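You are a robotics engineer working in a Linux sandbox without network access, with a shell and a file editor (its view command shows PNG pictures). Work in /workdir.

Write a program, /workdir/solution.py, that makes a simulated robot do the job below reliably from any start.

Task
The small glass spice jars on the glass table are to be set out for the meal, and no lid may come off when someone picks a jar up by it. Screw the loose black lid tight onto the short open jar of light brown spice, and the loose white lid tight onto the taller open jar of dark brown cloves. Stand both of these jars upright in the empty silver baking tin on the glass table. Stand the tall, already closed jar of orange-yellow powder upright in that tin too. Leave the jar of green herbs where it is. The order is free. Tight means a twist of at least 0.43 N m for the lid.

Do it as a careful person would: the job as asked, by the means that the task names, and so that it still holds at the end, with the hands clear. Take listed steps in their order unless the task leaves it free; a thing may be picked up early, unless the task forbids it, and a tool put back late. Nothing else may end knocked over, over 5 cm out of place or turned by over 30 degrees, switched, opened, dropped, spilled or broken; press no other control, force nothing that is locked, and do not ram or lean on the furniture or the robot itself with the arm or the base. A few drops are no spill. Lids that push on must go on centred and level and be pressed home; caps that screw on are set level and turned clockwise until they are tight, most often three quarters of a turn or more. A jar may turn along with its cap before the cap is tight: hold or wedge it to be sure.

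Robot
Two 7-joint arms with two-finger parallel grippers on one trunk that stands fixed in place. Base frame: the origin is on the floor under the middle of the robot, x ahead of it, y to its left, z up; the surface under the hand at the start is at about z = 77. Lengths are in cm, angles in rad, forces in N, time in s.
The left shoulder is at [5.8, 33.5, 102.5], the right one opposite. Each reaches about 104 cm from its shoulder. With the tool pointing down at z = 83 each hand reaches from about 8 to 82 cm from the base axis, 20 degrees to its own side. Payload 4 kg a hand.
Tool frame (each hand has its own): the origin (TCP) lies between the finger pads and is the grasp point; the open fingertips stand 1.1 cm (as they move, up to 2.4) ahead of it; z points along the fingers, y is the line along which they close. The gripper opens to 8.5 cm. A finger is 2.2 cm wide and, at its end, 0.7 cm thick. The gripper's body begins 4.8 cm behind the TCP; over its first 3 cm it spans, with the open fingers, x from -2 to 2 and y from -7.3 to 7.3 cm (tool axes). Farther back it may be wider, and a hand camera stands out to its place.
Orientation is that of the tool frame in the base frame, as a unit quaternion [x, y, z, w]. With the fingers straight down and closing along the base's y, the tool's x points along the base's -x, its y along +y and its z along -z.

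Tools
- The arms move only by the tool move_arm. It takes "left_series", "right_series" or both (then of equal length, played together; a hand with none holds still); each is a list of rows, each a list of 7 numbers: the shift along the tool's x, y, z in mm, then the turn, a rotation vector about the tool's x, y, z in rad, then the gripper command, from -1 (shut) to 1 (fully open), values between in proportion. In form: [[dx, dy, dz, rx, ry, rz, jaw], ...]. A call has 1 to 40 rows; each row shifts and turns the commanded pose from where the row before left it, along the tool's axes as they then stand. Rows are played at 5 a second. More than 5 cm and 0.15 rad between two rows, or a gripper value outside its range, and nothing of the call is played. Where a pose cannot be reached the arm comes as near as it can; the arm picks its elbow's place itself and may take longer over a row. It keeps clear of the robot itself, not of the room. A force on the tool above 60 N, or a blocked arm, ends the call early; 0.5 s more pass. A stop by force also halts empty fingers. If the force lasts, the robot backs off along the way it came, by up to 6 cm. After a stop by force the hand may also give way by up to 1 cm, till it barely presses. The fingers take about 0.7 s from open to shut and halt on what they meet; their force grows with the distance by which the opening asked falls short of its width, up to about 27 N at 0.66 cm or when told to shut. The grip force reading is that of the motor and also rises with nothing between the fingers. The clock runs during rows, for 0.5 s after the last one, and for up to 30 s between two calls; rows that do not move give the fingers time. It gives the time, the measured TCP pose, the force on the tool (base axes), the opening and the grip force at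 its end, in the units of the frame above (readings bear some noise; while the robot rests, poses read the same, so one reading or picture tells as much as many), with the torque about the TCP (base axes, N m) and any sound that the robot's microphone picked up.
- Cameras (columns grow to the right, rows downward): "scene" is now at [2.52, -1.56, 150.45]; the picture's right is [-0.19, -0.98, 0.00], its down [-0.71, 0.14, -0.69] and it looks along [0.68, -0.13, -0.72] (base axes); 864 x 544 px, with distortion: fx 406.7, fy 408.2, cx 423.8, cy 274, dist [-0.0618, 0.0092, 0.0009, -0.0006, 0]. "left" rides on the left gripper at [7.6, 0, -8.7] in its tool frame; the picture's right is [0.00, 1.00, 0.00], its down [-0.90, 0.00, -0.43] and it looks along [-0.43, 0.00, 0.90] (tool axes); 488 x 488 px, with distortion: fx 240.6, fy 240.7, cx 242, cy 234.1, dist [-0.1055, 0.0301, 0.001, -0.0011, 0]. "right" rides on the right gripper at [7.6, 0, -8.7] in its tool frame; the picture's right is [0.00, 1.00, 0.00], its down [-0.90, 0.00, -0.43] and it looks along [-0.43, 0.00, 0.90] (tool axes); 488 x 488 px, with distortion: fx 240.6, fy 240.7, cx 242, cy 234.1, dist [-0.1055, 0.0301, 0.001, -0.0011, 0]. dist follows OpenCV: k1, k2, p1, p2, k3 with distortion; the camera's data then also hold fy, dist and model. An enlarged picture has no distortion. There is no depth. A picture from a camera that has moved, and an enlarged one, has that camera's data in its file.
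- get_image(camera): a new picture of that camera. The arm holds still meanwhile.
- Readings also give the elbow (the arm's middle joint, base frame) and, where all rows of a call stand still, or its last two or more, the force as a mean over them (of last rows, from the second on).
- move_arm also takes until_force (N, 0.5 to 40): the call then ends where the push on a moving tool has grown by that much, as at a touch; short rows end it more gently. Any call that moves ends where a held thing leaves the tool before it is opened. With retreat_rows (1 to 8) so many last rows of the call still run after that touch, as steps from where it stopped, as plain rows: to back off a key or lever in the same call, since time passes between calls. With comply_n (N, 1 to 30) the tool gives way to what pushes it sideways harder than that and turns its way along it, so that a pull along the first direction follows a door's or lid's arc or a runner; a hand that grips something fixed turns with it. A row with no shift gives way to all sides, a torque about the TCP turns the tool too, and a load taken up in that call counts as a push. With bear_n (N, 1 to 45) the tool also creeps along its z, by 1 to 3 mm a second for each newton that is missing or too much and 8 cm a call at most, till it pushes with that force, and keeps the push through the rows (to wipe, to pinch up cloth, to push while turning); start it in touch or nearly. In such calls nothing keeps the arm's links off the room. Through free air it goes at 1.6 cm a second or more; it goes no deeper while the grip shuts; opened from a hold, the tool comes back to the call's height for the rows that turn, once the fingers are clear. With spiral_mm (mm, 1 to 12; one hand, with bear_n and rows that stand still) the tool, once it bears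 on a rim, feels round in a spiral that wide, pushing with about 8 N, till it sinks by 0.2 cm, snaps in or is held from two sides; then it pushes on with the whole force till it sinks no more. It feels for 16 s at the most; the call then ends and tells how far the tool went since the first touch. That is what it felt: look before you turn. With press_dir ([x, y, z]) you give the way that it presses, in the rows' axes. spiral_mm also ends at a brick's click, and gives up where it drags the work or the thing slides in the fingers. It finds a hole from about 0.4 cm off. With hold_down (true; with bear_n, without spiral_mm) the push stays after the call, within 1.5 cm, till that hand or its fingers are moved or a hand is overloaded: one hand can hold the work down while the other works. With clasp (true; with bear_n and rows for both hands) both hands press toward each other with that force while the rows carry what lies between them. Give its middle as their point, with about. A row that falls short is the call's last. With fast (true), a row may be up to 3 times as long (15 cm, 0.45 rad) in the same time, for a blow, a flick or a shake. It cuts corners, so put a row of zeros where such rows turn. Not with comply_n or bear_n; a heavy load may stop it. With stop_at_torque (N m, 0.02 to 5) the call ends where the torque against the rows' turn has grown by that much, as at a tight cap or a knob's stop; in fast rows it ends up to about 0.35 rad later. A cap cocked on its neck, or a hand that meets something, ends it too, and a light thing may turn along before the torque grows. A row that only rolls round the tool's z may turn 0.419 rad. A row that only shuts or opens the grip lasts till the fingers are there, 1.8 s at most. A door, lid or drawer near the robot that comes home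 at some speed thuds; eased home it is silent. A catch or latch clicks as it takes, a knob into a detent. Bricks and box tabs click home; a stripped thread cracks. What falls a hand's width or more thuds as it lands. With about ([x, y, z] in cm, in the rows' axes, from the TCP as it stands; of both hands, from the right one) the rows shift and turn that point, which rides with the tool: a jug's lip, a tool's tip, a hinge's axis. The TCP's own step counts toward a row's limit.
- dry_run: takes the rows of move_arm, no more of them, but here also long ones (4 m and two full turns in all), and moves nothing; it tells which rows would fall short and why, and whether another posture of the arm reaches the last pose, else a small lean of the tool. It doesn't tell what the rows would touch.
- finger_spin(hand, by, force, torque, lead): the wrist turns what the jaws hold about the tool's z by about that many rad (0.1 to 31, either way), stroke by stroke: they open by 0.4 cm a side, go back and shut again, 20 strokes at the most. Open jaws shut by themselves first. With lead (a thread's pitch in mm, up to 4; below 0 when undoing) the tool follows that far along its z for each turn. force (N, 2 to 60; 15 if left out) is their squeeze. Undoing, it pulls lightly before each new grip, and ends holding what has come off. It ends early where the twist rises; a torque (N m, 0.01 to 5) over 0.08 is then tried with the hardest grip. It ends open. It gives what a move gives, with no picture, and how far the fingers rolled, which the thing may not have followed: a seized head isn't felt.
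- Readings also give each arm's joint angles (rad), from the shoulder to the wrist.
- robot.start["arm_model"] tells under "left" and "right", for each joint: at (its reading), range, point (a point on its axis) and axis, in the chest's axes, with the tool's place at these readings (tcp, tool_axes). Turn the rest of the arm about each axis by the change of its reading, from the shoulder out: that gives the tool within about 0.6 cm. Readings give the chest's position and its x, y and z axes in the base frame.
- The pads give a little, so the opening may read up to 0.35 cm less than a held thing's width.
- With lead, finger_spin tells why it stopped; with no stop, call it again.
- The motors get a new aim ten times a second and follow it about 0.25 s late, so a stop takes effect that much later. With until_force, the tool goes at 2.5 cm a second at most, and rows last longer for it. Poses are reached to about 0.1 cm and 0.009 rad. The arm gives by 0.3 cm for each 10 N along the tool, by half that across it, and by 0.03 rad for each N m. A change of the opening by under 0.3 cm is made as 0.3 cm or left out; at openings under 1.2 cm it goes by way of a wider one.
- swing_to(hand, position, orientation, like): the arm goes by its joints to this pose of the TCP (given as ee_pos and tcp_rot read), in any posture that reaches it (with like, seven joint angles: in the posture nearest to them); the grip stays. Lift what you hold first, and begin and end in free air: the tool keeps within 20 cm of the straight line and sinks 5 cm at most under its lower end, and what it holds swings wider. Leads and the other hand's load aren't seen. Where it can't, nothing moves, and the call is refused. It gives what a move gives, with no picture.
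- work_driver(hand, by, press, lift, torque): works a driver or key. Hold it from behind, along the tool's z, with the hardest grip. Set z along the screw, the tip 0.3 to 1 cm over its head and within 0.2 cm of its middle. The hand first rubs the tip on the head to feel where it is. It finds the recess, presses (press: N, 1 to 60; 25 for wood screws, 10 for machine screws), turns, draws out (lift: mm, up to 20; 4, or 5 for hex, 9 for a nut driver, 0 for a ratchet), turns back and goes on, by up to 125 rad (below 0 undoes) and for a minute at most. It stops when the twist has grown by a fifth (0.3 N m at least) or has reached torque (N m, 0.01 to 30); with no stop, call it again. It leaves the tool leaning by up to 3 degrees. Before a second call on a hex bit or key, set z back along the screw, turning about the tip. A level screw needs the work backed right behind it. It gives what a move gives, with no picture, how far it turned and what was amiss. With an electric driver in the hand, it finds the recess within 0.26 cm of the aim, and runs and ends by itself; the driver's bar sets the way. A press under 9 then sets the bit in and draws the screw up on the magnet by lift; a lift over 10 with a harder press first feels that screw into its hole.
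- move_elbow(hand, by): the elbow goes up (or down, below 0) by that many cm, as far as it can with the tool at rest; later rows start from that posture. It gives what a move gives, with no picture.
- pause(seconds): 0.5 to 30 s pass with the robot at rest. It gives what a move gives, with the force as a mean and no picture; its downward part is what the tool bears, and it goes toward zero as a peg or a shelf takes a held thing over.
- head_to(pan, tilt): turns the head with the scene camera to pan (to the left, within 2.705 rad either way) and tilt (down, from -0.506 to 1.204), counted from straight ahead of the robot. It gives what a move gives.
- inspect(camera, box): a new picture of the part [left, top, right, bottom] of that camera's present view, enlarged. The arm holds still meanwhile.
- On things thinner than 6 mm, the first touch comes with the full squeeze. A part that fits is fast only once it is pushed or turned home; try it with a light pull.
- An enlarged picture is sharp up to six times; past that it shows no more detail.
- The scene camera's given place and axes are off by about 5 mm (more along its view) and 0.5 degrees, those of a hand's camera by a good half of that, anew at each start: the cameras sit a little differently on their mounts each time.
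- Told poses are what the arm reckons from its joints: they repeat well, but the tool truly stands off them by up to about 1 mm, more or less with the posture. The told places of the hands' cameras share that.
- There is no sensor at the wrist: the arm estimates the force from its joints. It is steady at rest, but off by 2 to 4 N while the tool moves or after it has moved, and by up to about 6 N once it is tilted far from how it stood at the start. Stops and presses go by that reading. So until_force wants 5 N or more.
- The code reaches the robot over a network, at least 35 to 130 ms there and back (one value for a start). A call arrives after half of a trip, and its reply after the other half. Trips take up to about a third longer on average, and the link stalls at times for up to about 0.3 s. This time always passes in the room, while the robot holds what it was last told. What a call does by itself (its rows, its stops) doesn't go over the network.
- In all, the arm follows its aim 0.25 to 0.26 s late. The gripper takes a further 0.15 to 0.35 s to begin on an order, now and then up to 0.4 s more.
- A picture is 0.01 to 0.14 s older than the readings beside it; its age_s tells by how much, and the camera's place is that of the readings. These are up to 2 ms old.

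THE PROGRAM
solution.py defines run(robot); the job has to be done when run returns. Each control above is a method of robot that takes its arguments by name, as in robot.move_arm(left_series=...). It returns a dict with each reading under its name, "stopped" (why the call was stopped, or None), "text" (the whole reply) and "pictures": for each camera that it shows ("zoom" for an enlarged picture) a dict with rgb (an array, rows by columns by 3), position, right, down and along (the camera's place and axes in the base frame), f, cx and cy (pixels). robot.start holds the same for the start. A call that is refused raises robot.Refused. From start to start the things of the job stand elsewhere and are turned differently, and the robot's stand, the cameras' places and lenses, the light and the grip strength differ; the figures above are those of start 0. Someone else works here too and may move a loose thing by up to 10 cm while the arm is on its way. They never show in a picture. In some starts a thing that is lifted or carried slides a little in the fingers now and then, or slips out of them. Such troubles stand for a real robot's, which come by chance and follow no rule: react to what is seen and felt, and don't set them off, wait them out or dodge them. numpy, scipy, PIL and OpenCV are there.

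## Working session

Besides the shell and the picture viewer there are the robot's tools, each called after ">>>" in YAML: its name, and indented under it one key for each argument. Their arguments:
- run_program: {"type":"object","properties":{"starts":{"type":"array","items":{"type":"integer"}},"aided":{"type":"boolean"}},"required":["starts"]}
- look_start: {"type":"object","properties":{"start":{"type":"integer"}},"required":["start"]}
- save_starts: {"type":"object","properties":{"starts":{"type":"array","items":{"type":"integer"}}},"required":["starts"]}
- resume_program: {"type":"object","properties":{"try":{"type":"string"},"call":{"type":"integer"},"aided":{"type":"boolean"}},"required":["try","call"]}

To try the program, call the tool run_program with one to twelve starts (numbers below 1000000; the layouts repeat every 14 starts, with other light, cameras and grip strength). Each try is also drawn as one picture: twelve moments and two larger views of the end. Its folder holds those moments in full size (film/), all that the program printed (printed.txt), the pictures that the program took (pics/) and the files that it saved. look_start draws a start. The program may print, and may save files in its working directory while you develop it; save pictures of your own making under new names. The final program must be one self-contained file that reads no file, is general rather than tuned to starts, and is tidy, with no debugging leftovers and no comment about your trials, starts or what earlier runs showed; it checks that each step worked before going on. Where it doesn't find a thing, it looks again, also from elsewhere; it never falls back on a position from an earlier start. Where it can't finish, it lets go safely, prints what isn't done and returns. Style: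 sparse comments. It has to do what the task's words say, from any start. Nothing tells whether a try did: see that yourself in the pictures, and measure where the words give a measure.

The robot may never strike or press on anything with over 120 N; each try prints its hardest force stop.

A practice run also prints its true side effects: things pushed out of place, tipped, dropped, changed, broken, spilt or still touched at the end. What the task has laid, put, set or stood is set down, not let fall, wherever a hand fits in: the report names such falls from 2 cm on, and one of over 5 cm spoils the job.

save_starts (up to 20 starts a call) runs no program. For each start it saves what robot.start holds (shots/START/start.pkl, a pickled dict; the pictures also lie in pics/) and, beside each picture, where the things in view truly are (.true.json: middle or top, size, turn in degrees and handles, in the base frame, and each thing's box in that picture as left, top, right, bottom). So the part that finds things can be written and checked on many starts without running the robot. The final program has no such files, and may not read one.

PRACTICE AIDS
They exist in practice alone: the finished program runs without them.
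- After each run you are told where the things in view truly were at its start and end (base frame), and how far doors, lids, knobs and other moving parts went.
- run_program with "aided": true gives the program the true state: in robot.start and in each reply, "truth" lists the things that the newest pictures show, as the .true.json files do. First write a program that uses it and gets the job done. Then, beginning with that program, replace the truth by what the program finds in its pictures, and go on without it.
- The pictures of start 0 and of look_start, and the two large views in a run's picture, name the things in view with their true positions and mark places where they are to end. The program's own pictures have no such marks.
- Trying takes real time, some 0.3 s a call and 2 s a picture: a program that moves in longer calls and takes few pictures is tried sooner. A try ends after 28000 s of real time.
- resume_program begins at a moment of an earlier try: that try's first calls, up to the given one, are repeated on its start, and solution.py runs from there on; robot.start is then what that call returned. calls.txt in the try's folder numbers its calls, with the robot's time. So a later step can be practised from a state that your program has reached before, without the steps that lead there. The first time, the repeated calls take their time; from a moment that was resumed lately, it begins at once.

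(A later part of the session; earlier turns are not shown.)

View /workdir/pics/m0.png

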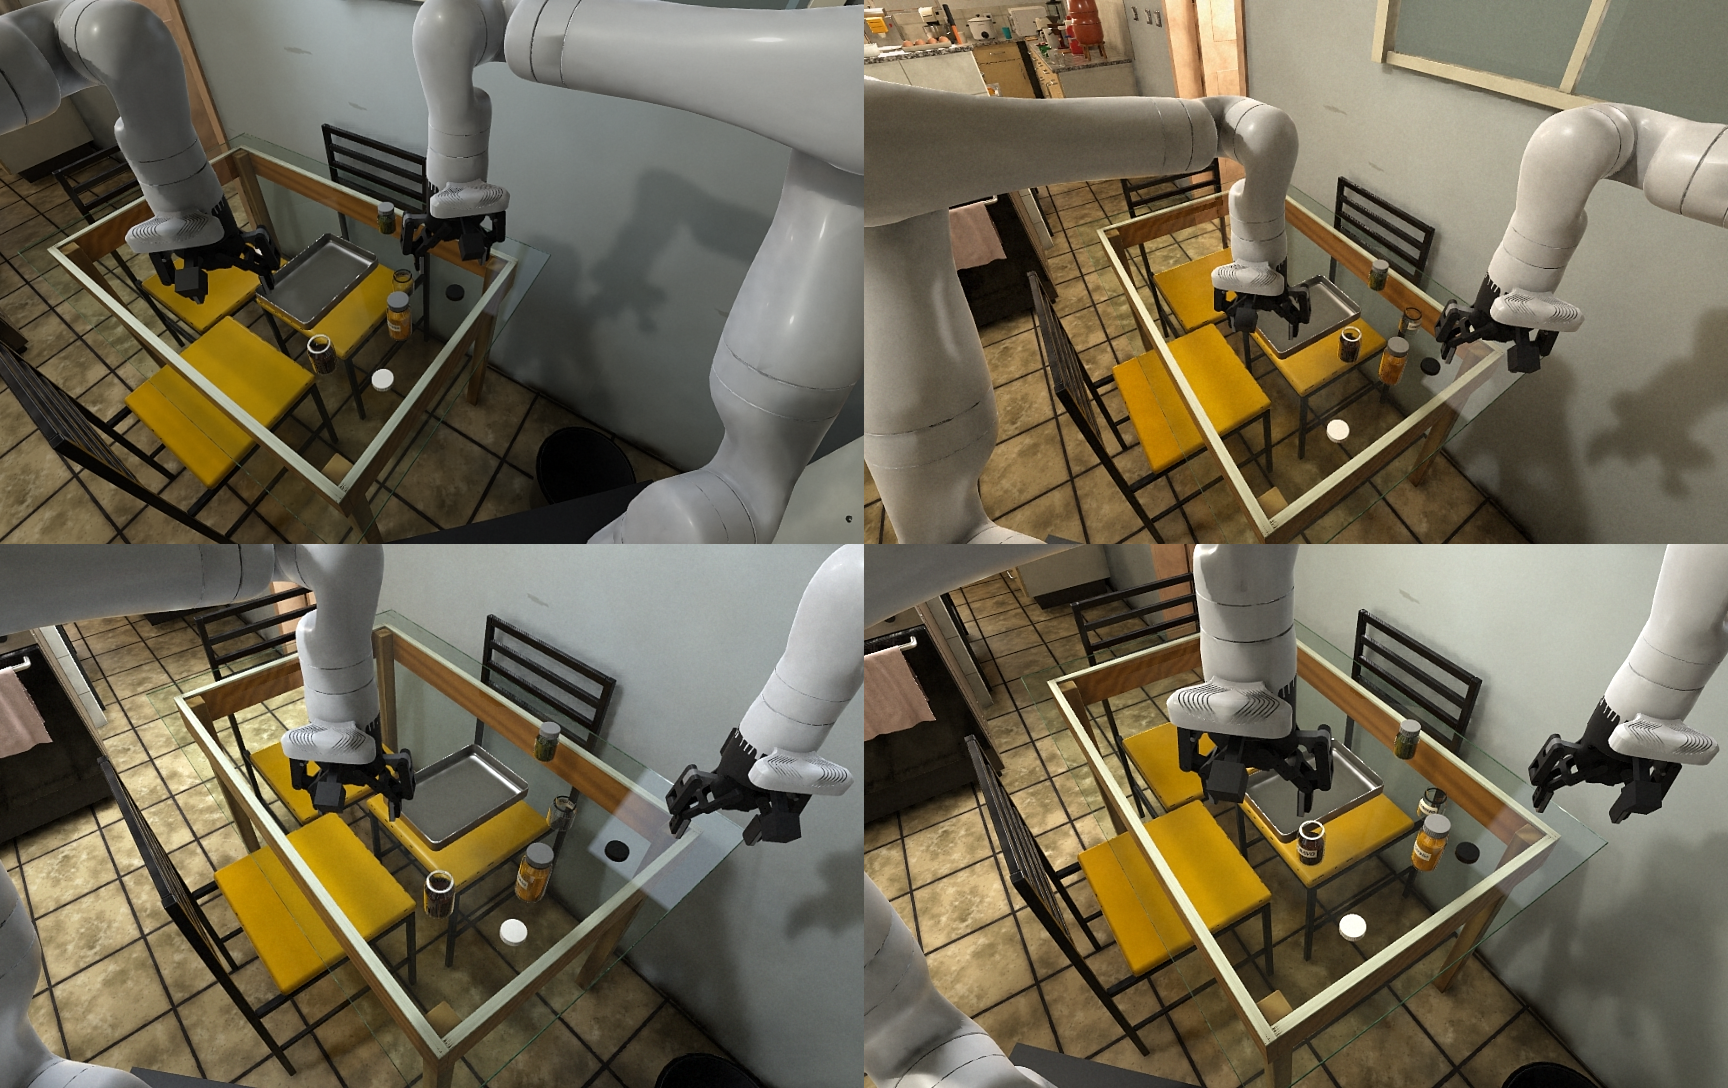

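View /workdir/pics/m4.png

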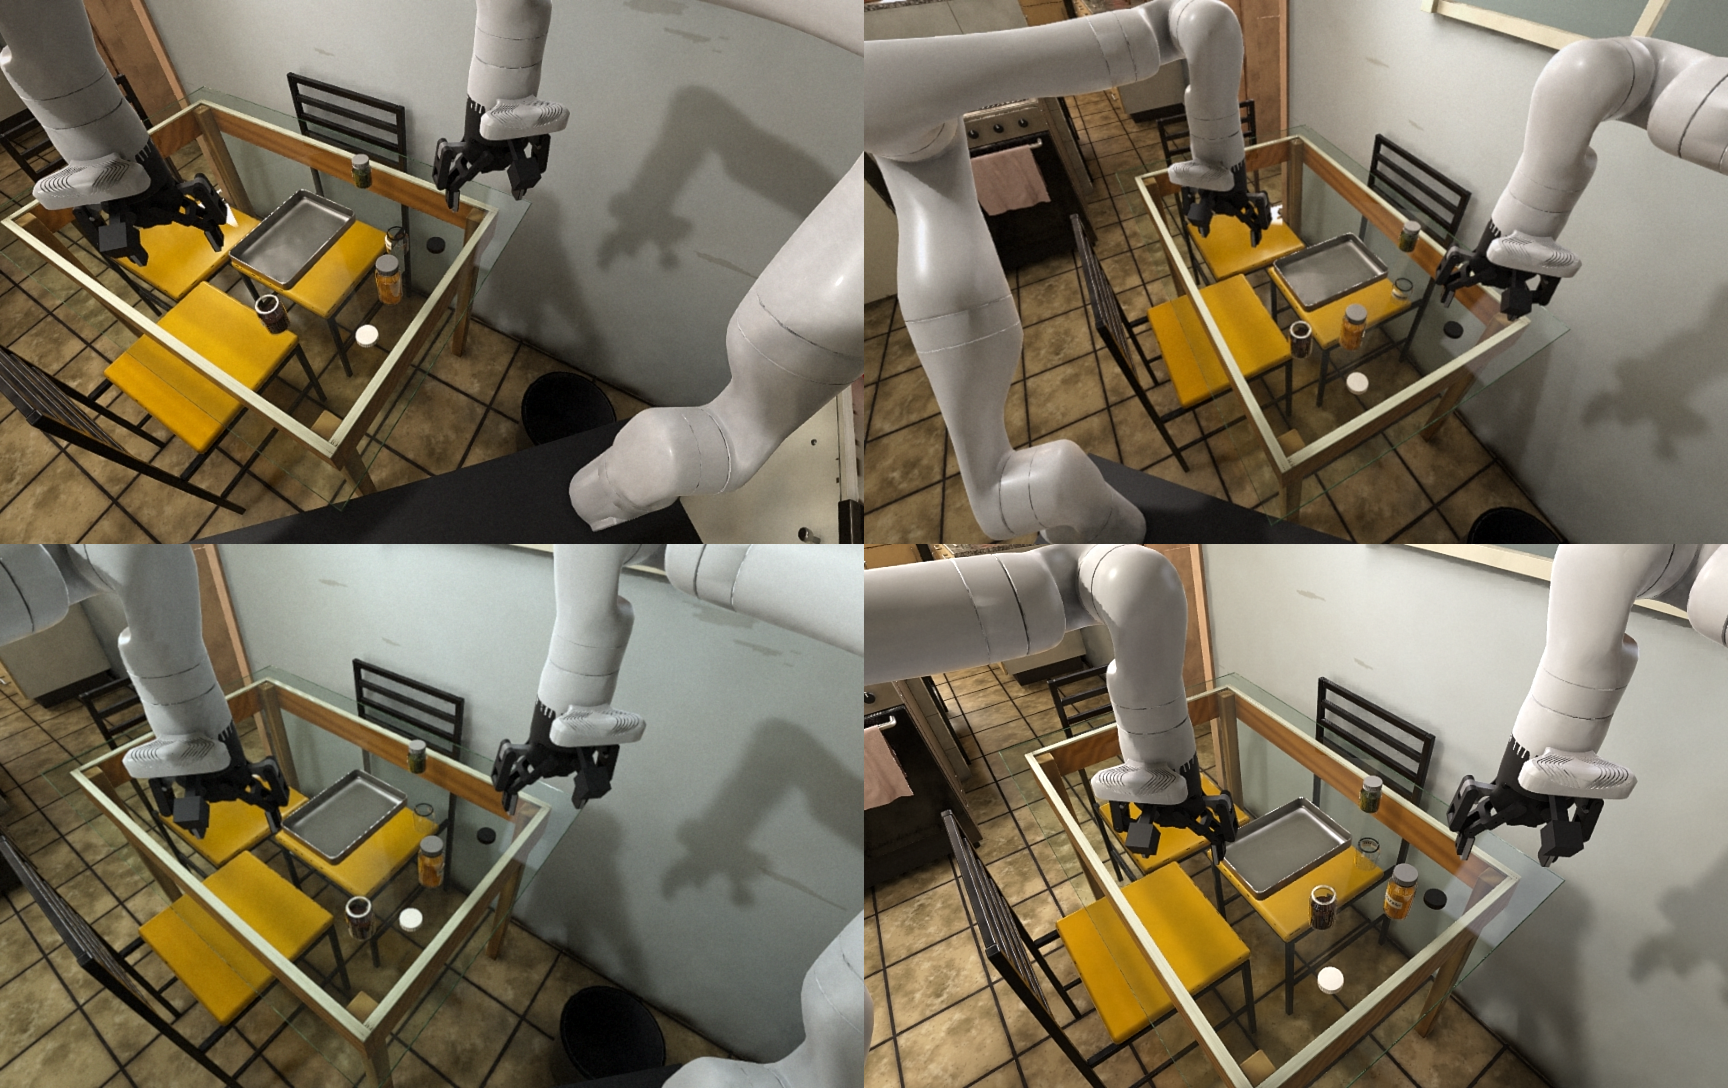

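```bash
mkdir -p /workdir/dev; cd /workdir; cat > dev/base.py <<'E'
import numpy as np, cv2, pickle, time
from scipy.spatial.transform import Rotation as Rot
np.set_printoptions(precision=2,suppress=True)
def frame(heading, lean=0.0):
    c,s=np.cos(heading),np.sin(heading)
    h=np.array([c,s,0.]); y=np.array([-s,c,0.])
    z=np.sin(lean)*h+np.cos(lean)*np.array([0,0,-1.])
    return np.column_stack([np.cross(y,z),y,z])
def sideframe(heading, lean):
    R=frame(heading,lean); return R*np.array([-1,-1,1])
class Bot:
    def __init__(s,robot):
        s.r=robot; s.last=robot.start; s.jaw={'left':1.,'right':1.}; s.n=0
    def pose(s,h):
        return np.array(s.last[h+'_ee_pos']),Rot.from_quat(s.last[h+'_tcp_rot']).as_matrix()
    def rows(s,h,p1,R1=None,jaw=None,step=4.0,turn=.13):
        p,R=s.pose(h)
        if R1 is None: R1=R
        if jaw is not None: s.jaw[h]=jaw
        d=np.array(p1,float)-p; rv=Rot.from_matrix(R.T@R1).as_rotvec()
        n=max(1,int(np.ceil(max(np.linalg.norm(d)/step,np.linalg.norm(rv)/turn))))
        out=[]
        for i in range(n):
            out.append([*(10*R.T@d/n),*(rv/n),s.jaw[h]]); R=R@Rot.from_rotvec(rv/n).as_matrix()
        return [[float(v) for v in r] for r in out]
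    def go(s,h,p1,R1=None,jaw=None,step=4.0,turn=.13,**kw):
        rows=s.rows(h,p1,R1,jaw,step,turn)
        for i in range(0,len(rows),40):
            s.last=s.r.move_arm(**{h+'_series':rows[i:i+40]},**kw)
        s.show(h,'go',p1)
        return s.last
    def raw(s,h,rows,**kw):
        s.last=s.r.move_arm(**{h+'_series':[[float(v) for v in r] for r in rows]},**kw); s.jaw[h]=rows[-1][6]; s.show(h,'raw'); return s.last
    def grip(s,h,jaw): return s.raw(h,[[0,0,0,0,0,0,jaw]])
    def show(s,h,tag='',aim=None):
        l=s.last
        print(tag,h,'t',l['time'],'aim',None if aim is None else np.array(aim),'p',l[h+'_ee_pos'],'q',l[h+'_tcp_rot'],'F',l[h+'_force'],'T',l[h+'_torque'],'gap',l[h+'_finger_gap'],l[h+'_grip_force'],'j',l[h+'_joint angles'],'stop',l['stopped'],list(l.get('pictures',{})))
    def truth(s):
        return s.last.get('truth')
E
cat dev/base.py > solution.py; cat >> solution.py <<'E'
def run(robot):
    b=Bot(robot)
    print(robot.start['truth'])
    r=b.go('left',[52,9.8,97],frame(0)); print(r['text']); print(r.keys())
    r=robot.get_image(camera='left'); print(r['text']); print(r.keys(), r.get('truth'))
    r=robot.inspect(camera='left',box=[170,150,320,300]); print(r['text']); print({k:v for k,v in r['pictures']['zoom'].items() if k!='rgb'})
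    b.go('left',[40,30,110],frame(0))
    b.go('right',[69,-9.3,97],frame(0))
    robot.get_image(camera='right')
    robot.inspect(camera='right',box=[170,150,320,300])
    b.go('right',[40,-35,110],frame(0))
    b.last=robot.head_to(pan=0,tilt=0.85)
    robot.get_image(camera='scene')
    robot.inspect(camera='scene',box=[300,200,560,400])
    robot.inspect(camera='scene',box=[430,240,560,340])
    for hd in [0.3,0.785,1.2]:
        rows=b.rows('right',[48,-12,90],sideframe(hd,1.3))
        print(len(rows))
        r=robot.dry_run(right_series=rows); print(r['text'], {k:v for k,v in r.items() if k!='text'})
    R=sideframe(0.785,1.3)
    r=robot.swing_to(hand='right',position=[42,-22,95],orientation=[float(v) for v in Rot.from_matrix(R).as_quat()]); print(r['text']); b.last=r
    robot.get_image(camera='scene')
    robot.get_image(camera='right')
    robot.inspect(camera='scene',box=[480,300,780,544])
E
```

```text
(no output)
```

>>> run_program:
  starts: [0]
  aided: true

```text
start 0: the program crashed; ended at 11 s after 16 calls; force stops 0; side effects: none; picture: runs/002_start0/film.png
truly, at the start (base frame, cm): cumin jar middle [67.0, -9.3, 80.4], turned 80.0 degrees; baking tin middle [74.2, 10.6, 78.5], turned 135.0 degrees; cloves jar middle [49.9, 9.8, 81.6], turned 165.0 degrees; turmeric jar middle [55.2, -6.7, 82.6], turned -144.0 degrees; lid middle [43.8, -1.4, 77.6], turned 135.0 degrees; lid middle [63.6, -21.2, 77.6], turned 135.0 degrees
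truly, at the end (base frame, cm): cumin jar middle [67.0, -9.3, 80.4], turned 80.0 degrees; baking tin middle [74.2, 10.6, 78.5], turned 135.0 degrees; cloves jar middle [49.9, 9.8, 81.6], turned 165.0 degrees; turmeric jar middle [55.2, -6.7, 82.6], turned -144.0 degrees; lid middle [63.6, -21.2, 77.6], turned 135.0 degrees
reaches the last pose from here; it does with the tool turned by [0.052, 0.052, 0.244] rad about the base axes) {'stopped': None, 'right hand would fall short': 'row 19, 20 (row 19: joint 4 at its end (1 is at the shoulder); short by 0.8 cm and 0.07 rad; no clear posture reaches the last pose from here; it does with the tool turned by [0.052, 0.052, 0.244] rad about the base axes)', 'truth': [{'name': 'cumin jar', 'centre': [67.0, -9.3, 80.4], 'size': [5.2, 5.2, 6.8], 'yaw': 80.0, 'tilt': 0, 'foot_top_z': [77.0, 83.8]}, {'name': 'baking tin', 'centre': [74.2, 10.6, 78.5], 'size': [26.0, 18.0, 3.0], 'yaw': 135.0, 'tilt': 0, 'foot_top_z': [77.0, 80.0]}, {'name': 'cloves jar', 'centre': [49.9, 9.8, 81.6], 'size': [5.2, 5.2, 9.2], 'yaw': 165.0, 'tilt': 0, 'foot_top_z': [77.0, 86.2]}, {'name': 'turmeric jar', 'centre': [55.2, -6.7, 82.6], 'size': [5.2, 5.2, 11.2], 'yaw': -144.0, 'tilt': 0, 'foot_top_z': [77.0, 88.2]}, {'name': 'lid', 'centre': [63.6, -21.2, 77.6], 'size': [4.4, 4.4, 1.3], 'yaw': 135.0, 'tilt': 0, 'foot_top_z': [77.0, 78.3]}], 'pictures': {}}
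18
every row is in reach {'stopped': None, 'every row is in reach': '', 'truth': [{'name': 'cumin jar', 'centre': [67.0, -9.3, 80.4], 'size': [5.2, 5.2, 6.8], 'yaw': 80.0, 'tilt': 0, 'foot_top_z': [77.0, 83.8]}, {'name': 'baking tin', 'centre': [74.2, 10.6, 78.5], 'size': [26.0, 18.0, 3.0], 'yaw': 135.0, 'tilt': 0, 'foot_top_z': [77.0, 80.0]}, {'name': 'cloves jar', 'centre': [49.9, 9.8, 81.6], 'size': [5.2, 5.2, 9.2], 'yaw': 165.0, 'tilt': 0, 'foot_top_z': [77.0, 86.2]}, {'name': 'turmeric jar', 'centre': [55.2, -6.7, 82.6], 'size': [5.2, 5.2, 11.2], 'yaw': -144.0, 'tilt': 0, 'foot_top_z': [77.0, 88.2]}, {'name': 'lid', 'centre': [63.6, -21.2, 77.6], 'size': [4.4, 4.4, 1.3], 'yaw': 135.0, 'tilt': 0, 'foot_top_z': [77.0, 78.3]}], 'pictures': {}}
Traceback (most recent call last):
  File "solution.py", line 60, in run
    r=robot.swing_to(hand='right',position=[42,-22,95],orientation=[float(v) for v in Rot.from_matrix(R).as_quat()]); print(r['text']); b.last=r
Refused: it found no way there; nothing moved
```

```bash
cd /workdir; ls runs/002_start0 runs/002_start0/*/; sed -e "s/'truth'.*//" -e "s/\[{'name.*//" runs/002_start0/printed.txt | cut -c1-600 | head -90; cat runs/002_start0/calls.txt | cut -c1-150
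```

```text
runs/002_start0:
calls.txt
film
film.png
pics
printed.txt
solution.py

runs/002_start0/film/:
00_0s.png
01_0s.png
02_6s.png
03_6s.png
04_6s.png
05_6s.png
06_11s.png
07_11s.png
08_11s.png
09_11s.png
10_11s.png
11_11s.png

runs/002_start0/pics/:
000_left.json
000_left.png
000_right.json
000_right.png
000_scene.json
000_scene.png
002_left.json
002_left.png
003_zoom.json
003_zoom.png
007_right.json
007_right.png
008_zoom.json
008_zoom.png
011_scene.json
011_scene.png
012_zoom.json
012_zoom.png
013_zoom.json
013_zoom.png

go left t 1.6 aim [52.   9.8 97. ] p [51.96, 9.72, 96.97] q [0.001, 1.0, 0.001, -0.002] F [0.0, 0.1, -0.7] T [-0.18, 0.07, 0.04] gap 8.5 0.1 j [0.014, 0.698, -0.852, 1.339, 0.518, 1.335, 2.278] stop None []
time: 1.6
left_ee_pos: [51.96, 9.72, 96.97]
left_tcp_rot: [0.001, 1.0, 0.001, -0.002]
left_force: [0.0, 0.1, -0.7]
left_torque: [-0.18, 0.07, 0.04]
left_finger_gap: 8.5
left_grip_force: 0.1
left_joint angles: [0.014, 0.698, -0.852, 1.339, 0.518, 1.335, 2.278]
left_elbow: [32.7, 33.4, 135.02]
right_ee_pos: [43.73, -14.14, 108.52]
right_tcp_rot: [0.0, 1.0, 0.0, 0.0]
right_force: [1.2, 0.8, -0.3]
right_torque: [-0.14, 0.16, -0.06]
right_finger_gap: 8.5
right_grip_force: 0.1
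right_joint angles: [0.012, 0.326, -0.641, 1.405, 0.194, 1.473, 2.494]
right_elbow: [19.21, -33.5, 142.4]
left joints allow a turn about the tool's z of: [1.047, -6.283]
chest position: [-0.01, -0.0, 102.47]
chest axes: [[1.0, 0.0, 0.0], [0.0, 1.0, 0.0], [0.0, 0.0, 1.0]]
head pan, tilt: [-0.19, 0.808]
dict_keys(['stopped', 'text', 'time', 'left_ee_pos', 'left_tcp_rot', 'left_force', 'left_torque', 'left_finger_gap', 'left_grip_force', 'left_joint angles', 'left_elbow', 'right_ee_pos', 'right_tcp_rot', 'right_force', 'right_torque', 'right_finger_gap', 'right_grip_force', 'right_joint angles', 'right_elbow', "left joints allow a turn about the tool's z of", 'chest position', 'chest axes', 'head pan, tilt', 
taken
dict_keys(['stopped', 'text', 'taken', 
3.18 times; it has an f, cx and cy of its own
{'position': array([ 44.41,   9.76, 105.66]), 'right': array([0., 1., 0.]), 'down': array([ 0.9 , -0.  ,  0.43]), 'along': array([ 0.43,  0.  , -0.9 ]), 'f': 764.2, 'cx': 233.5, 'cy': 274.4, 'age_s': 0.1}
go left t 3.7 aim [ 40  30 110] p [39.89, 30.05, 109.95] q [0.001, 1.0, -0.001, 0.002] F [-0.6, -0.9, -0.9] T [0.17, -0.04, -0.02] gap 8.5 0.1 j [-0.831, 0.162, -1.061, 1.597, 0.141, 1.463, 2.904] stop None []
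go right t 5.9 aim [69.  -9.3 97. ] p [69.04, -9.25, 97.02] q [0.0, 1.0, 0.0, -0.002] F [-1.2, 0.7, -0.7] T [-0.03, -0.18, -0.06] gap 8.5 0.0 j [0.279, 1.073, -0.489, 0.379, 0.429, 1.731, 2.686] stop None []
go right t 9.3 aim [ 40 -35 110] p [40.01, -35.0, 109.9] q [0.0, 1.0, 0.0, 0.003] F [0.6, 1.6, -0.4] T [-0.07, 0.04, 0.06] gap 8.5 0.1 j [-0.953, 0.152, -1.025, 1.6, 0.131, 1.456, 3.06] stop None []
23
right hand would fall short: row 17, 18, 19, 20, 21, 22, 23 (row 17: joint 4 at its end (1 is at the shoulder); short by 1.3 cm and 0.122 rad; no clear posture reaches the last pose from here; it does with the tool turned by [-0.07, -0.017, -0.244] rad about the base axes) {'stopped': None, 'right hand would fall short': 'row 17, 18, 19, 20, 21, 22, 23 (row 17: joint 4 at its end (1 is at the shoulder); short by 1.3 cm and 0.122 rad; no clear posture reaches the last pose from here; it does with the tool turned by [-0.07, -0.017, -0.244] rad about the base axes)', 
20
right hand would fall short: row 19, 20 (row 19: joint 4 at its end (1 is at the shoulder); short by 0.8 cm and 0.07 rad; no clear posture reaches the last pose from here; it does with the tool turned by [0.052, 0.052, 0.244] rad about the base axes) {'stopped': None, 'right hand would fall short': 'row 19, 20 (row 19: joint 4 at its end (1 is at the shoulder); short by 0.8 cm and 0.07 rad; no clear posture reaches the last pose from here; it does with the tool turned by [0.052, 0.052, 0.244] rad about the base axes)', 
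18
every row is in reach {'stopped': None, 'every row is in reach': '', 
Traceback (most recent call last):
  File "solution.py", line 60, in run
    r=robot.swing_to(hand='right',position=[42,-22,95],orientation=[float(v) for v in Rot.from_matrix(R).as_quat()]); print(r['text']); b.last=r
Refused: it found no way there; nothing moved
1 1.6 s move_arm
2 1.6 s get_image
3 1.7 s inspect
4 3.7 s move_arm
5 5.9 s move_arm
6 6.0 s get_image
7 6.0 s inspect
8 9.3 s move_arm
9 10.5 s head_to
10 10.5 s get_image
11 10.6 s inspect
12 10.7 s inspect
13 10.8 s dry_run
14 10.8 s dry_run
15 10.9 s dry_run
```

```bash
cd /workdir; cat > mos.py <<'E'
import cv2,sys,numpy as np
def mosaic(ims,out,cols=3,size=None):
    ims=[cv2.imread(i) if isinstance(i,str) else i for i in ims]
    if size: ims=[cv2.resize(i,(int(i.shape[1]*size/i.shape[0]),size),interpolation=cv2.INTER_AREA if size<i.shape[0] else cv2.INTER_CUBIC) for i in ims]
    H=max(i.shape[0] for i in ims);W=max(i.shape[1] for i in ims)
    rows=(len(ims)+cols-1)//cols
    M=np.zeros((rows*H,cols*W,3),np.uint8)
    for k,i in enumerate(ims):
        r,c=divmod(k,cols); M[r*H:r*H+i.shape[0],c*W:c*W+i.shape[1]]=i
    cv2.imwrite(out,M)
if __name__=='__main__':
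    mosaic(sys.argv[4:],sys.argv[1],int(sys.argv[2]),int(sys.argv[3]) or None)
E
P=runs/002_start0/pics; python3 mos.py pics/a.png 2 0 $P/002_left.png $P/003_zoom.png $P/007_right.png $P/008_zoom.png;  python3 mos.py pics/b.png 2 0 $P/012_zoom.png $P/013_zoom.png
```

```text
(no output)
```

View /workdir/pics/a.png

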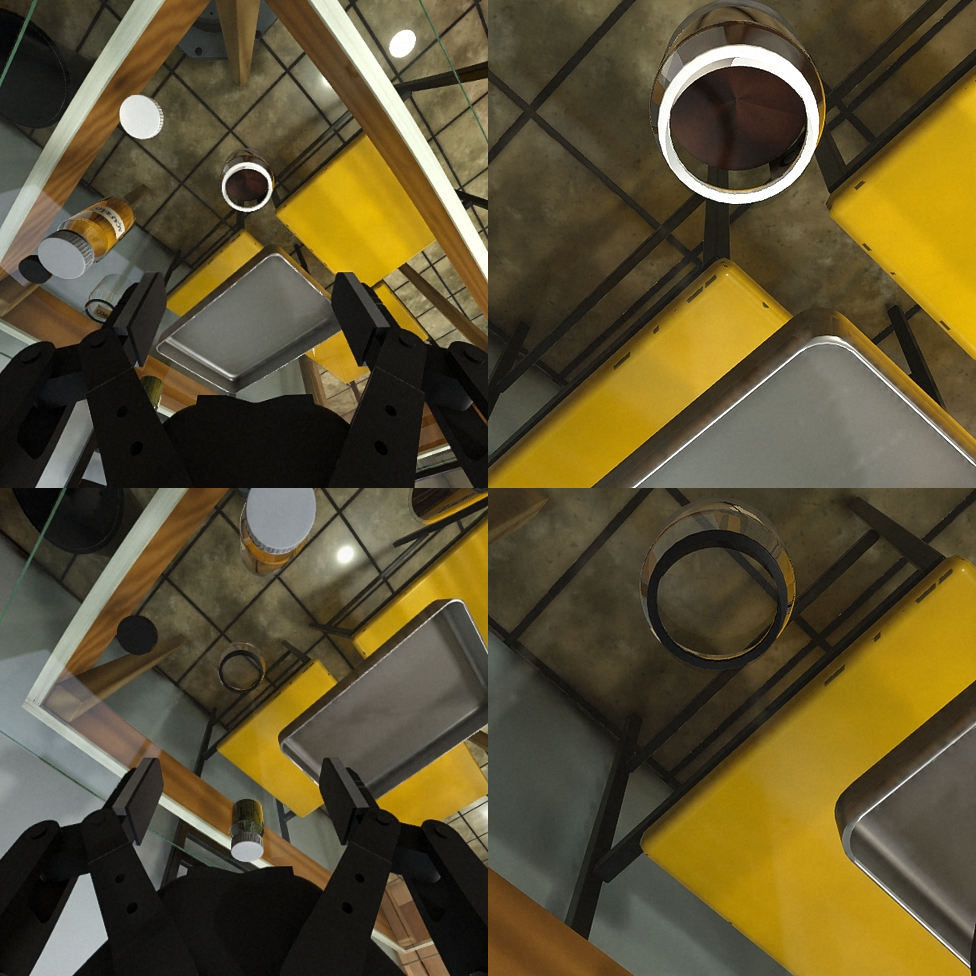

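View /workdir/pics/b.png

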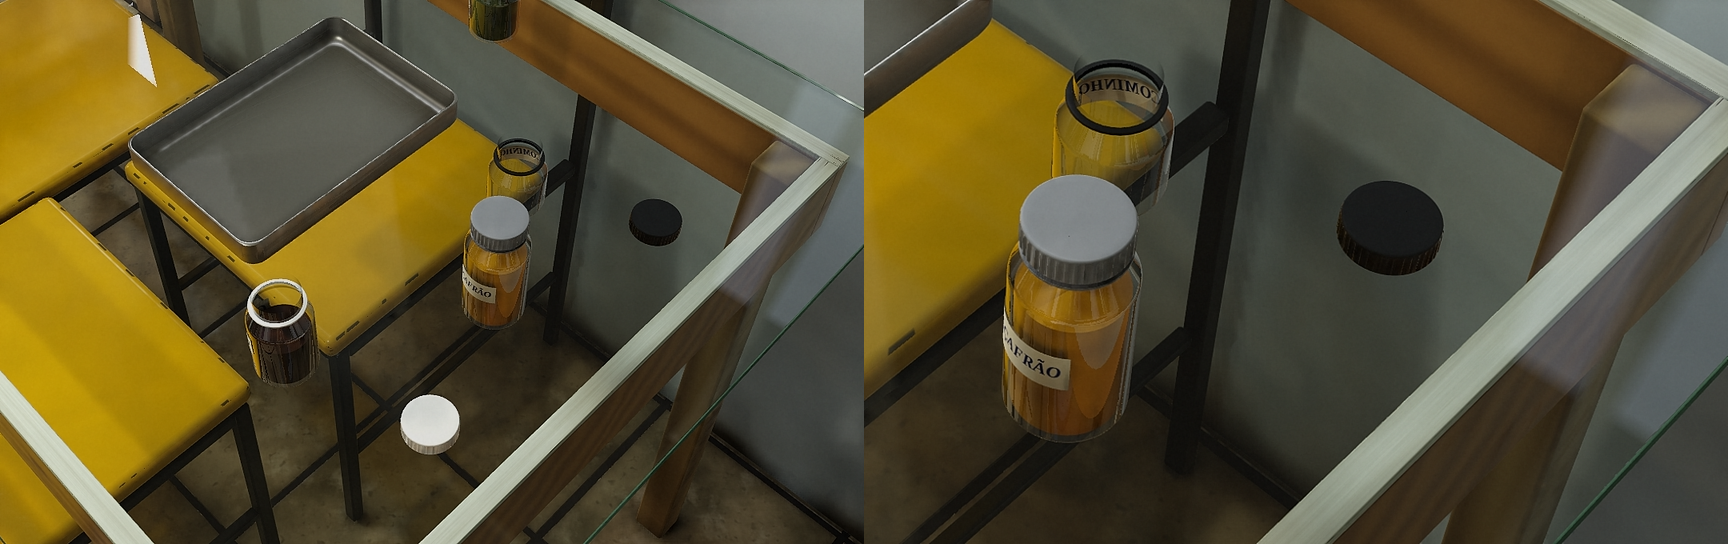

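```bash
cd /workdir; cat > dev/base.py <<'E'
import numpy as np, cv2, pickle, time
from scipy.spatial.transform import Rotation as Rot
np.set_printoptions(precision=2,suppress=True)
D=np.radians
def frame(az, lean=0.0):
    c,s=np.cos(az),np.sin(az)
    y=np.array([s,-c,0.]); z=np.array([np.sin(lean)*c,np.sin(lean)*s,-np.cos(lean)])
    return np.column_stack([np.cross(y,z),y,z])
class Bot:
    def __init__(s,robot):
        s.r=robot; s.last=robot.start; s.jaw={h:(1. if robot.start[h+'_finger_gap']>8 else -1.) for h in ('left','right')}; s.az={'left':-np.pi,'right':np.pi}
    def pose(s,h):
        return np.array(s.last[h+'_ee_pos']),Rot.from_quat(s.last[h+'_tcp_rot']).as_matrix()
    def angles(s,h):
        p,R=s.pose(h); a=np.arctan2(R[0,1],-R[1,1]); a=s.az[h]+(a-s.az[h]+np.pi)%(2*np.pi)-np.pi
        return a,np.arctan2(R[0,2]*np.cos(a)+R[1,2]*np.sin(a),-R[2,2])
    def rows(s,h,p1,az=None,lean=None,jaw=None,step=4.0,turn=.13):
        p,R=s.pose(h); a0,l0=s.angles(h)
        az=a0 if az is None else az; lean=l0 if lean is None else lean
        if jaw is not None: s.jaw[h]=jaw
        d=np.array(p1,float)-p
        n=max(1,int(np.ceil(max(np.linalg.norm(d)/step,np.hypot(az-a0,lean-l0)/turn))))
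        out=[]
        for i in range(1,n+1):
            R1=frame(a0+(az-a0)*i/n,l0+(lean-l0)*i/n)
            out.append([*(10*R.T@d/n),*Rot.from_matrix(R.T@R1).as_rotvec(),s.jaw[h]]); R=R1
        return [[float(v) for v in r] for r in out],az
    def go(s,h,p1,az=None,lean=None,jaw=None,step=4.0,turn=.13,**kw):
        rows,s.az[h]=s.rows(h,p1,az,lean,jaw,step,turn)
        for i in range(0,len(rows),40):
            s.last=s.r.move_arm(**{h+'_series':rows[i:i+40]},**kw)
        s.show(h,'go',p1)
        return s.last
    def raw(s,h,rows,**kw):
        s.last=s.r.move_arm(**{h+'_series':[[float(v) for v in r] for r in rows]},**kw); s.jaw[h]=rows[-1][6]; s.show(h,'raw'); return s.last
    def grip(s,h,jaw): return s.raw(h,[[0,0,0,0,0,0,jaw]])
    def show(s,h,tag='',aim=None):
        l=s.last
        extra={k:v for k,v in l.items() if not k.startswith(('left_','right_','chest','head','left joints','right joints')) and k not in('text','time','truth','pictures','stopped')}
        print(tag,h,'t',l['time'],'aim',None if aim is None else np.array(aim),'p',l[h+'_ee_pos'],'a',np.degrees(s.angles(h)),'F',l[h+'_force'],'T',l[h+'_torque'],'gap',l[h+'_finger_gap'],l[h+'_grip_force'],'j',np.array(l[h+'_joint angles']),'stop',l['stopped'],extra or '')
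    def truth(s,cam='scene',box=None):
        r=s.r.inspect(camera=cam,box=box) if box else s.r.get_image(camera=cam)
        print('  truth:',[(t['name'],t['centre'],t['yaw'],t['tilt']) for t in r.get('truth',[])])
E
cat dev/base.py > solution.py; cat >> solution.py <<'E'
def run(robot):
    b=Bot(robot)
    robot.head_to(pan=0.1,tilt=0.95)
    b.go('left',[48,25,105],D(-80),0)
    robot.get_image(camera='left')
    b.go('right',[43.8,-1.4,95],D(-60),0,jaw=0.6)
    b.go('right',[43.8,-1.4,81])
    b.go('right',[43.8,-1.4,76],until_force=6,step=0.5)
    p,_=b.pose('right')
    b.go('right',p+[0,0,0.3])
    b.grip('right',-1)
    b.go('right',[43.8,-1.4,85])
    b.truth('right')
    b.go('right',[48,-15,98])
    az=D(-75); ln=D(75); z=frame(az,ln)[:,2]
    J=np.array([49.9,9.8,80.0])
    b.go('left',J-z*7+[0,0,8],az,ln)
    b.truth('scene')
    b.go('left',J-z*7)
    b.truth('left')
    b.go('left',J,step=2)
    b.grip('left',-1)
    b.truth('left')
    b.go('right',[49.9,9.8,93],D(-75),0)
    b.truth('scene',[300,220,520,380])
    for dz in [88,86.5]:
      for a in [-60,60,120]:
        rows,_=b.rows('right',[49.9,9.8,dz],turn=.13)
        rows+= [[0,0,0,0,0,float(D(a)/12*-1),-1]]*12
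        print(dz,a,robot.dry_run(right_series=rows)['text'])
    b.truth('left')
    b.truth('right')
E
```

```text
(no output)
```

>>> run_program:
  starts: [0]
  aided: true

```text
start 0: the program ran to its end; ended at 31 s after 28 calls; force stops 0; side effects: jar cloves is still touched; jar cloves/cap is still touched; chair is still touched; picture: runs/003_start0/film.png
truly, at the start (base frame, cm): cumin jar middle [67.0, -9.3, 80.4], turned 80.0 degrees; baking tin middle [74.2, 10.6, 78.5], turned 135.0 degrees; cloves jar middle [49.9, 9.8, 81.6], turned 165.0 degrees; turmeric jar middle [55.2, -6.7, 82.6], turned -144.0 degrees; lid middle [43.8, -1.4, 77.6], turned 135.0 degrees; lid middle [63.6, -21.2, 77.6], turned 135.0 degrees
truly, at the end (base frame, cm): cumin jar middle [67.0, -9.3, 80.4], turned 80.0 degrees; baking tin middle [74.2, 10.6, 78.5], turned 135.0 degrees; cloves jar middle [50.1, 9.9, 81.7], turned 166.0 degrees; turmeric jar middle [55.2, -6.7, 82.6], turned -144.0 degrees; lid middle [49.9, 9.8, 91.5], turned 120.0 degrees; lid middle [63.6, -21.2, 77.6], turned 135.0 degrees; oregano jar middle [90.5, -8.5, 81.1], turned 135.0 degrees
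49.9, 9.8, 81.6], 165.0, 0), ('turmeric jar', [55.2, -6.7, 82.6], -144.0, 0), ('lid', [48.1, -15.0, 96.4], 135.0, 0), ('lid', [63.6, -21.2, 77.6], 135.0, 0)]
go left t 26.2 aim [49.9  9.8 80. ] p [50.21, 9.78, 80.36] a [-75.24  74.89] F [0.2, 0.2, -2.9] T [-0.39, 0.14, -0.04] gap 8.5 0.0 j [-0.88  1.64 -1.09  2.02 -0.65  0.16  2.55] stop None {'the left forearm leant on something, up to 29 N': '', 'stops so far': 1}
raw left t 28.2 aim None p [50.16, 9.83, 80.42] a [-75.46  75.12] F [0.3, 0.5, -2.7] T [-0.33, 0.17, -0.2] gap 5.15 26.1 j [-0.89  1.65 -1.09  2.01 -0.64  0.17  2.55] stop None {'the left forearm leant on something, up to 33 N': '', 'hardest press of base, trunk or arm so far': '33 N', 'stops so far': 1}
  truth: [('cumin jar', [67.0, -9.3, 80.4], 80.0, 0), ('baking tin', [74.2, 10.6, 78.5], 135.0, 0), ('cloves jar', [50.1, 9.9, 81.7], 166.0, 1), ('turmeric jar', [55.2, -6.7, 82.6], -144.0, 0), ('lid', [48.1, -15.1, 96.4], 135.0, 0), ('lid', [63.6, -21.2, 77.6], 135.0, 0), ('oregano jar', [90.5, -8.5, 81.1], 135.0, 0)]
go right t 30.3 aim [49.9  9.8 93. ] p [49.96, 9.82, 92.97] a [-75.05   0.16] F [0.3, 1.2, 0.1] T [-0.13, 0.09, -0.02] gap 4.37 26.4 j [ 0.89  0.83  0.27  0.99 -0.2   1.35 -1.97] stop None {'the left forearm leant on something, up to 32 N': '', 'hardest press of base, trunk or arm so far': '33 N', 'stops so far': 1}
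  truth: [('cumin jar', [67.0, -9.3, 80.4], 80.0, 0), ('baking tin', [74.2, 10.6, 78.5], 135.0, 0), ('cloves jar', [50.1, 9.9, 81.7], 166.0, 1), ('turmeric jar', [55.2, -6.7, 82.6], -144.0, 0), ('lid', [50.0, 9.7, 91.4], 120.0, 0), ('lid', [63.6, -21.2, 77.6], 135.0, 0), ('oregano jar', [90.5, -8.5, 81.1], 135.0, 0)]
88 -60 every row is in reach
88 60 every row is in reach
88 120 every row is in reach
86.5 -60 every row is in reach
86.5 60 every row is in reach
86.5 120 every row is in reach
  truth: [('cumin jar', [67.0, -9.3, 80.4], 80.0, 0), ('baking tin', [74.2, 10.6, 78.5], 135.0, 0), ('cloves jar', [50.1, 9.9, 81.7], 166.0, 1), ('turmeric jar', [55.2, -6.7, 82.6], -144.0, 0), ('lid', [49.9, 9.7, 91.4], 120.0, 0), ('lid', [63.6, -21.2, 77.6], 135.0, 0), ('oregano jar', [90.5, -8.5, 81.1], 135.0, 0)]
  truth: [('cumin jar', [67.0, -9.3, 80.4], 80.0, 0), ('baking tin', [74.2, 10.6, 78.5], 135.0, 0), ('cloves jar', [50.1, 9.9, 81.7], 166.0, 1), ('turmeric jar', [55.2, -6.7, 82.6], -144.0, 0), ('lid', [49.9, 9.8, 91.5], 120.0, 0), ('lid', [63.6, -21.2, 77.6], 135.0, 0), ('oregano jar', [90.5, -8.5, 81.1], 135.0, 0)]
```

```bash
cd /workdir; grep -v truth: runs/003_start0/printed.txt | head -14; ls runs/003_start0/pics/*.png; cat runs/003_start0/calls.txt | tr '\n' ';'
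```

```text
go left t 4.6 aim [ 48  25 105] p [47.99, 25.01, 105.04] a [-80.02   0.  ] F [-0.6, -0.1, -1.5] T [0.03, -0.19, 0.08] gap 8.5 0.1 j [-0.2   0.34 -0.55  1.48  0.18  1.37  1.04] stop None 
go right t 11.9 aim [43.8 -1.4 95. ] p [43.78, -1.43, 94.95] a [-60.1  -0.1] F [1.0, 1.5, -0.1] T [-0.18, 0.05, -0.02] gap 6.83 0.1 j [ 0.83  0.52  0.22  1.5  -0.12  1.14 -1.64] stop None 
go right t 13.2 aim [43.8 -1.4 81. ] p [43.89, -1.36, 81.03] a [-59.9  -0.1] F [0.8, 1.0, -1.0] T [-0.03, 0.24, 0.07] gap 6.83 0.1 j [ 0.81  0.71  0.18  1.66 -0.17  0.78 -1.59] stop None 
go right t 15.2 aim [43.8 -1.4 76. ] p [43.79, -1.35, 78.69] a [-59.9  -0.1] F [0.4, 1.4, 1.5] T [-0.15, 0.07, 0.03] gap 6.83 0.4 j [ 0.81  0.75  0.17  1.68 -0.18  0.73 -1.59] stop stopped in row 7 (right hand): the force on the tool changed by as much as was asked; the commanded pose now lies on the row's line, as far along as the tool got {'stopped in row 7 (right hand)': "the force on the tool changed by as much as was asked; the commanded pose now lies on the row's line, as far along as the tool got"}
go right t 16.0 aim [43.79 -1.35 78.99] p [43.8, -1.35, 79.01] a [-59.9   -0.06] F [-0.1, 1.2, 0.0] T [-0.2, -0.07, -0.03] gap 6.83 0.0 j [ 0.81  0.74  0.18  1.68 -0.18  0.73 -1.59] stop None 
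raw right t 17.8 aim None p [43.77, -1.34, 79.2] a [-59.9   0. ] F [-1.8, 0.1, 3.9] T [-0.12, -0.19, -0.08] gap 4.37 26.5 j [ 0.81  0.74  0.18  1.68 -0.18  0.74 -1.59] stop None 
go right t 18.9 aim [43.8 -1.4 85. ] p [43.75, -1.46, 84.84] a [-59.9  -0.1] F [1.5, 0.3, -0.3] T [0.03, 0.19, -0.11] gap 4.37 26.4 j [ 0.82  0.65  0.2   1.64 -0.16  0.87 -1.6 ] stop None 
go right t 20.6 aim [ 48 -15  98] p [47.92, -15.02, 97.97] a [-59.9   -0.02] F [0.5, 3.2, -1.0] T [-0.19, 0.06, 0.25] gap 4.37 26.8 j [ 0.58  0.41  0.25  1.57 -0.11  1.17 -1.35] stop None 
go left t 23.4 aim [48.15 16.33 89.81] p [48.07, 16.3, 89.75] a [-75.1   75.33] F [-0.3, 0.2, -2.7] T [-0.24, 0.02, -0.03] gap 8.5 0.0 j [-1.03  1.32 -1.08  2.11 -0.73  0.39  2.44] stop None 
go left t 24.7 aim [48.15 16.33 81.81] p [48.38, 16.28, 82.98] a [-75.33  75.1 ] F [-0.8, -1.8, -2.0] T [-0.01, 0.23, 0.1] gap 8.5 0.1 j [-1.01  1.49 -1.    2.05 -0.64  0.36  2.52] stop stopped in row 2 (left hand): the arm was blocked; the commanded pose is now the measured one {'the left forearm leant on something, up to 29 N': '', 'stops so far': 1, 'stopped in row 2 (left hand)': 'the arm was blocked; the commanded pose is now the measured one'}
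go left t 26.2 aim [49.9  9.8 80. ] p [50.21, 9.78, 80.36] a [-75.24  74.89] F [0.2, 0.2, -2.9] T [-0.39, 0.14, -0.04] gap 8.5 0.0 j [-0.88  1.64 -1.09  2.02 -0.65  0.16  2.55] stop None {'the left forearm leant on something, up to 29 N': '', 'stops so far': 1}
raw left t 28.2 aim None p [50.16, 9.83, 80.42] a [-75.46  75.12] F [0.3, 0.5, -2.7] T [-0.33, 0.17, -0.2] gap 5.15 26.1 j [-0.89  1.65 -1.09  2.01 -0.64  0.17  2.55] stop None {'the left forearm leant on something, up to 33 N': '', 'hardest press of base, trunk or arm so far': '33 N', 'stops so far': 1}
go right t 30.3 aim [49.9  9.8 93. ] p [49.96, 9.82, 92.97] a [-75.05   0.16] F [0.3, 1.2, 0.1] T [-0.13, 0.09, -0.02] gap 4.37 26.4 j [ 0.89  0.83  0.27  0.99 -0.2   1.35 -1.97] stop None {'the left forearm leant on something, up to 32 N': '', 'hardest press of base, trunk or arm so far': '33 N', 'stops so far': 1}
88 -60 every row is in reach
runs/003_start0/pics/000_left.png
runs/003_start0/pics/000_right.png
runs/003_start0/pics/000_scene.png
runs/003_start0/pics/003_left.png
runs/003_start0/pics/012_right.png
runs/003_start0/pics/016_scene.png
runs/003_start0/pics/018_left.png
runs/003_start0/pics/021_left.png
runs/003_start0/pics/024_zoom.png
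runs/003_start0/pics/031_left.png
runs/003_start0/pics/032_right.png
1 1.2 s head_to;2 4.6 s move_arm;3 4.7 s get_image;4 11.9 s move_arm;5 13.2 s move_arm;6 15.2 s move_arm;7 16.0 s move_arm;8 17.8 s move_arm;9 18.9 s move_arm;10 19.0 s get_image;11 20.6 s move_arm;12 23.4 s move_arm;13 23.5 s get_image;14 24.7 s move_arm;15 24.8 s get_image;16 26.2 s move_arm;17 28.2 s move_arm;18 28.3 s get_image;19 30.3 s move_arm;20 30.4 s inspect;21 30.4 s dry_run;22 30.5 s dry_run;23 30.6 s dry_run;24 30.6 s dry_run;25 30.7 s dry_run;26 30.8 s dry_run;27 30.8 s get_image;28 30.9 s get_image;
```

View /workdir/runs/003_start0/film.png

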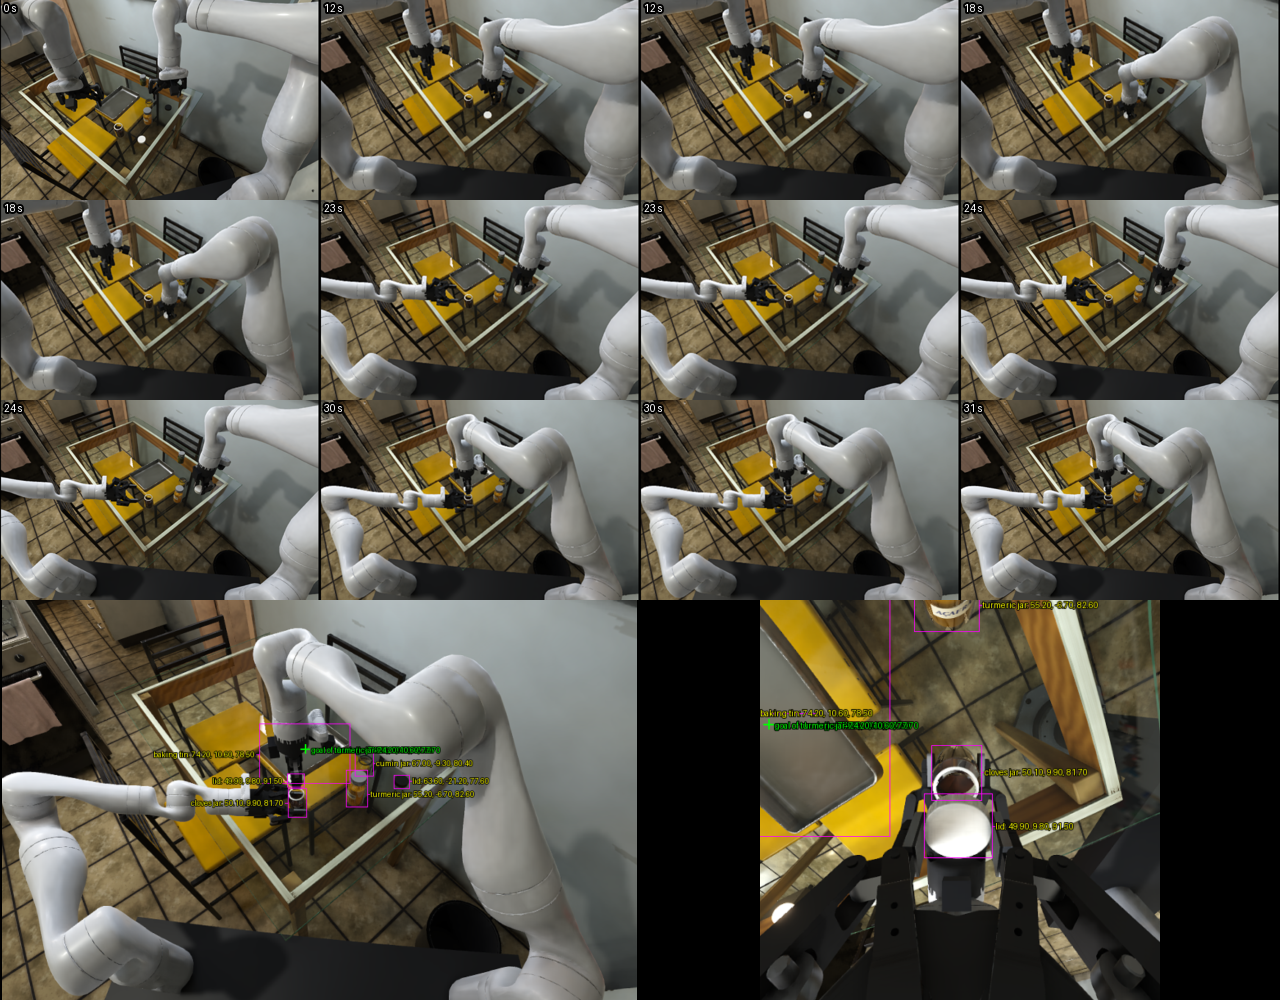

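```bash
cd /workdir; P=runs/003_start0/pics; python3 mos.py pics/a.png 3 488 $P/012_right.png $P/018_left.png $P/031_left.png $P/003_left.png $P/032_right.png;  python3 mos.py pics/b.png 2 0 $P/024_zoom.png $P/016_scene.png
```

```text
(no output)
```

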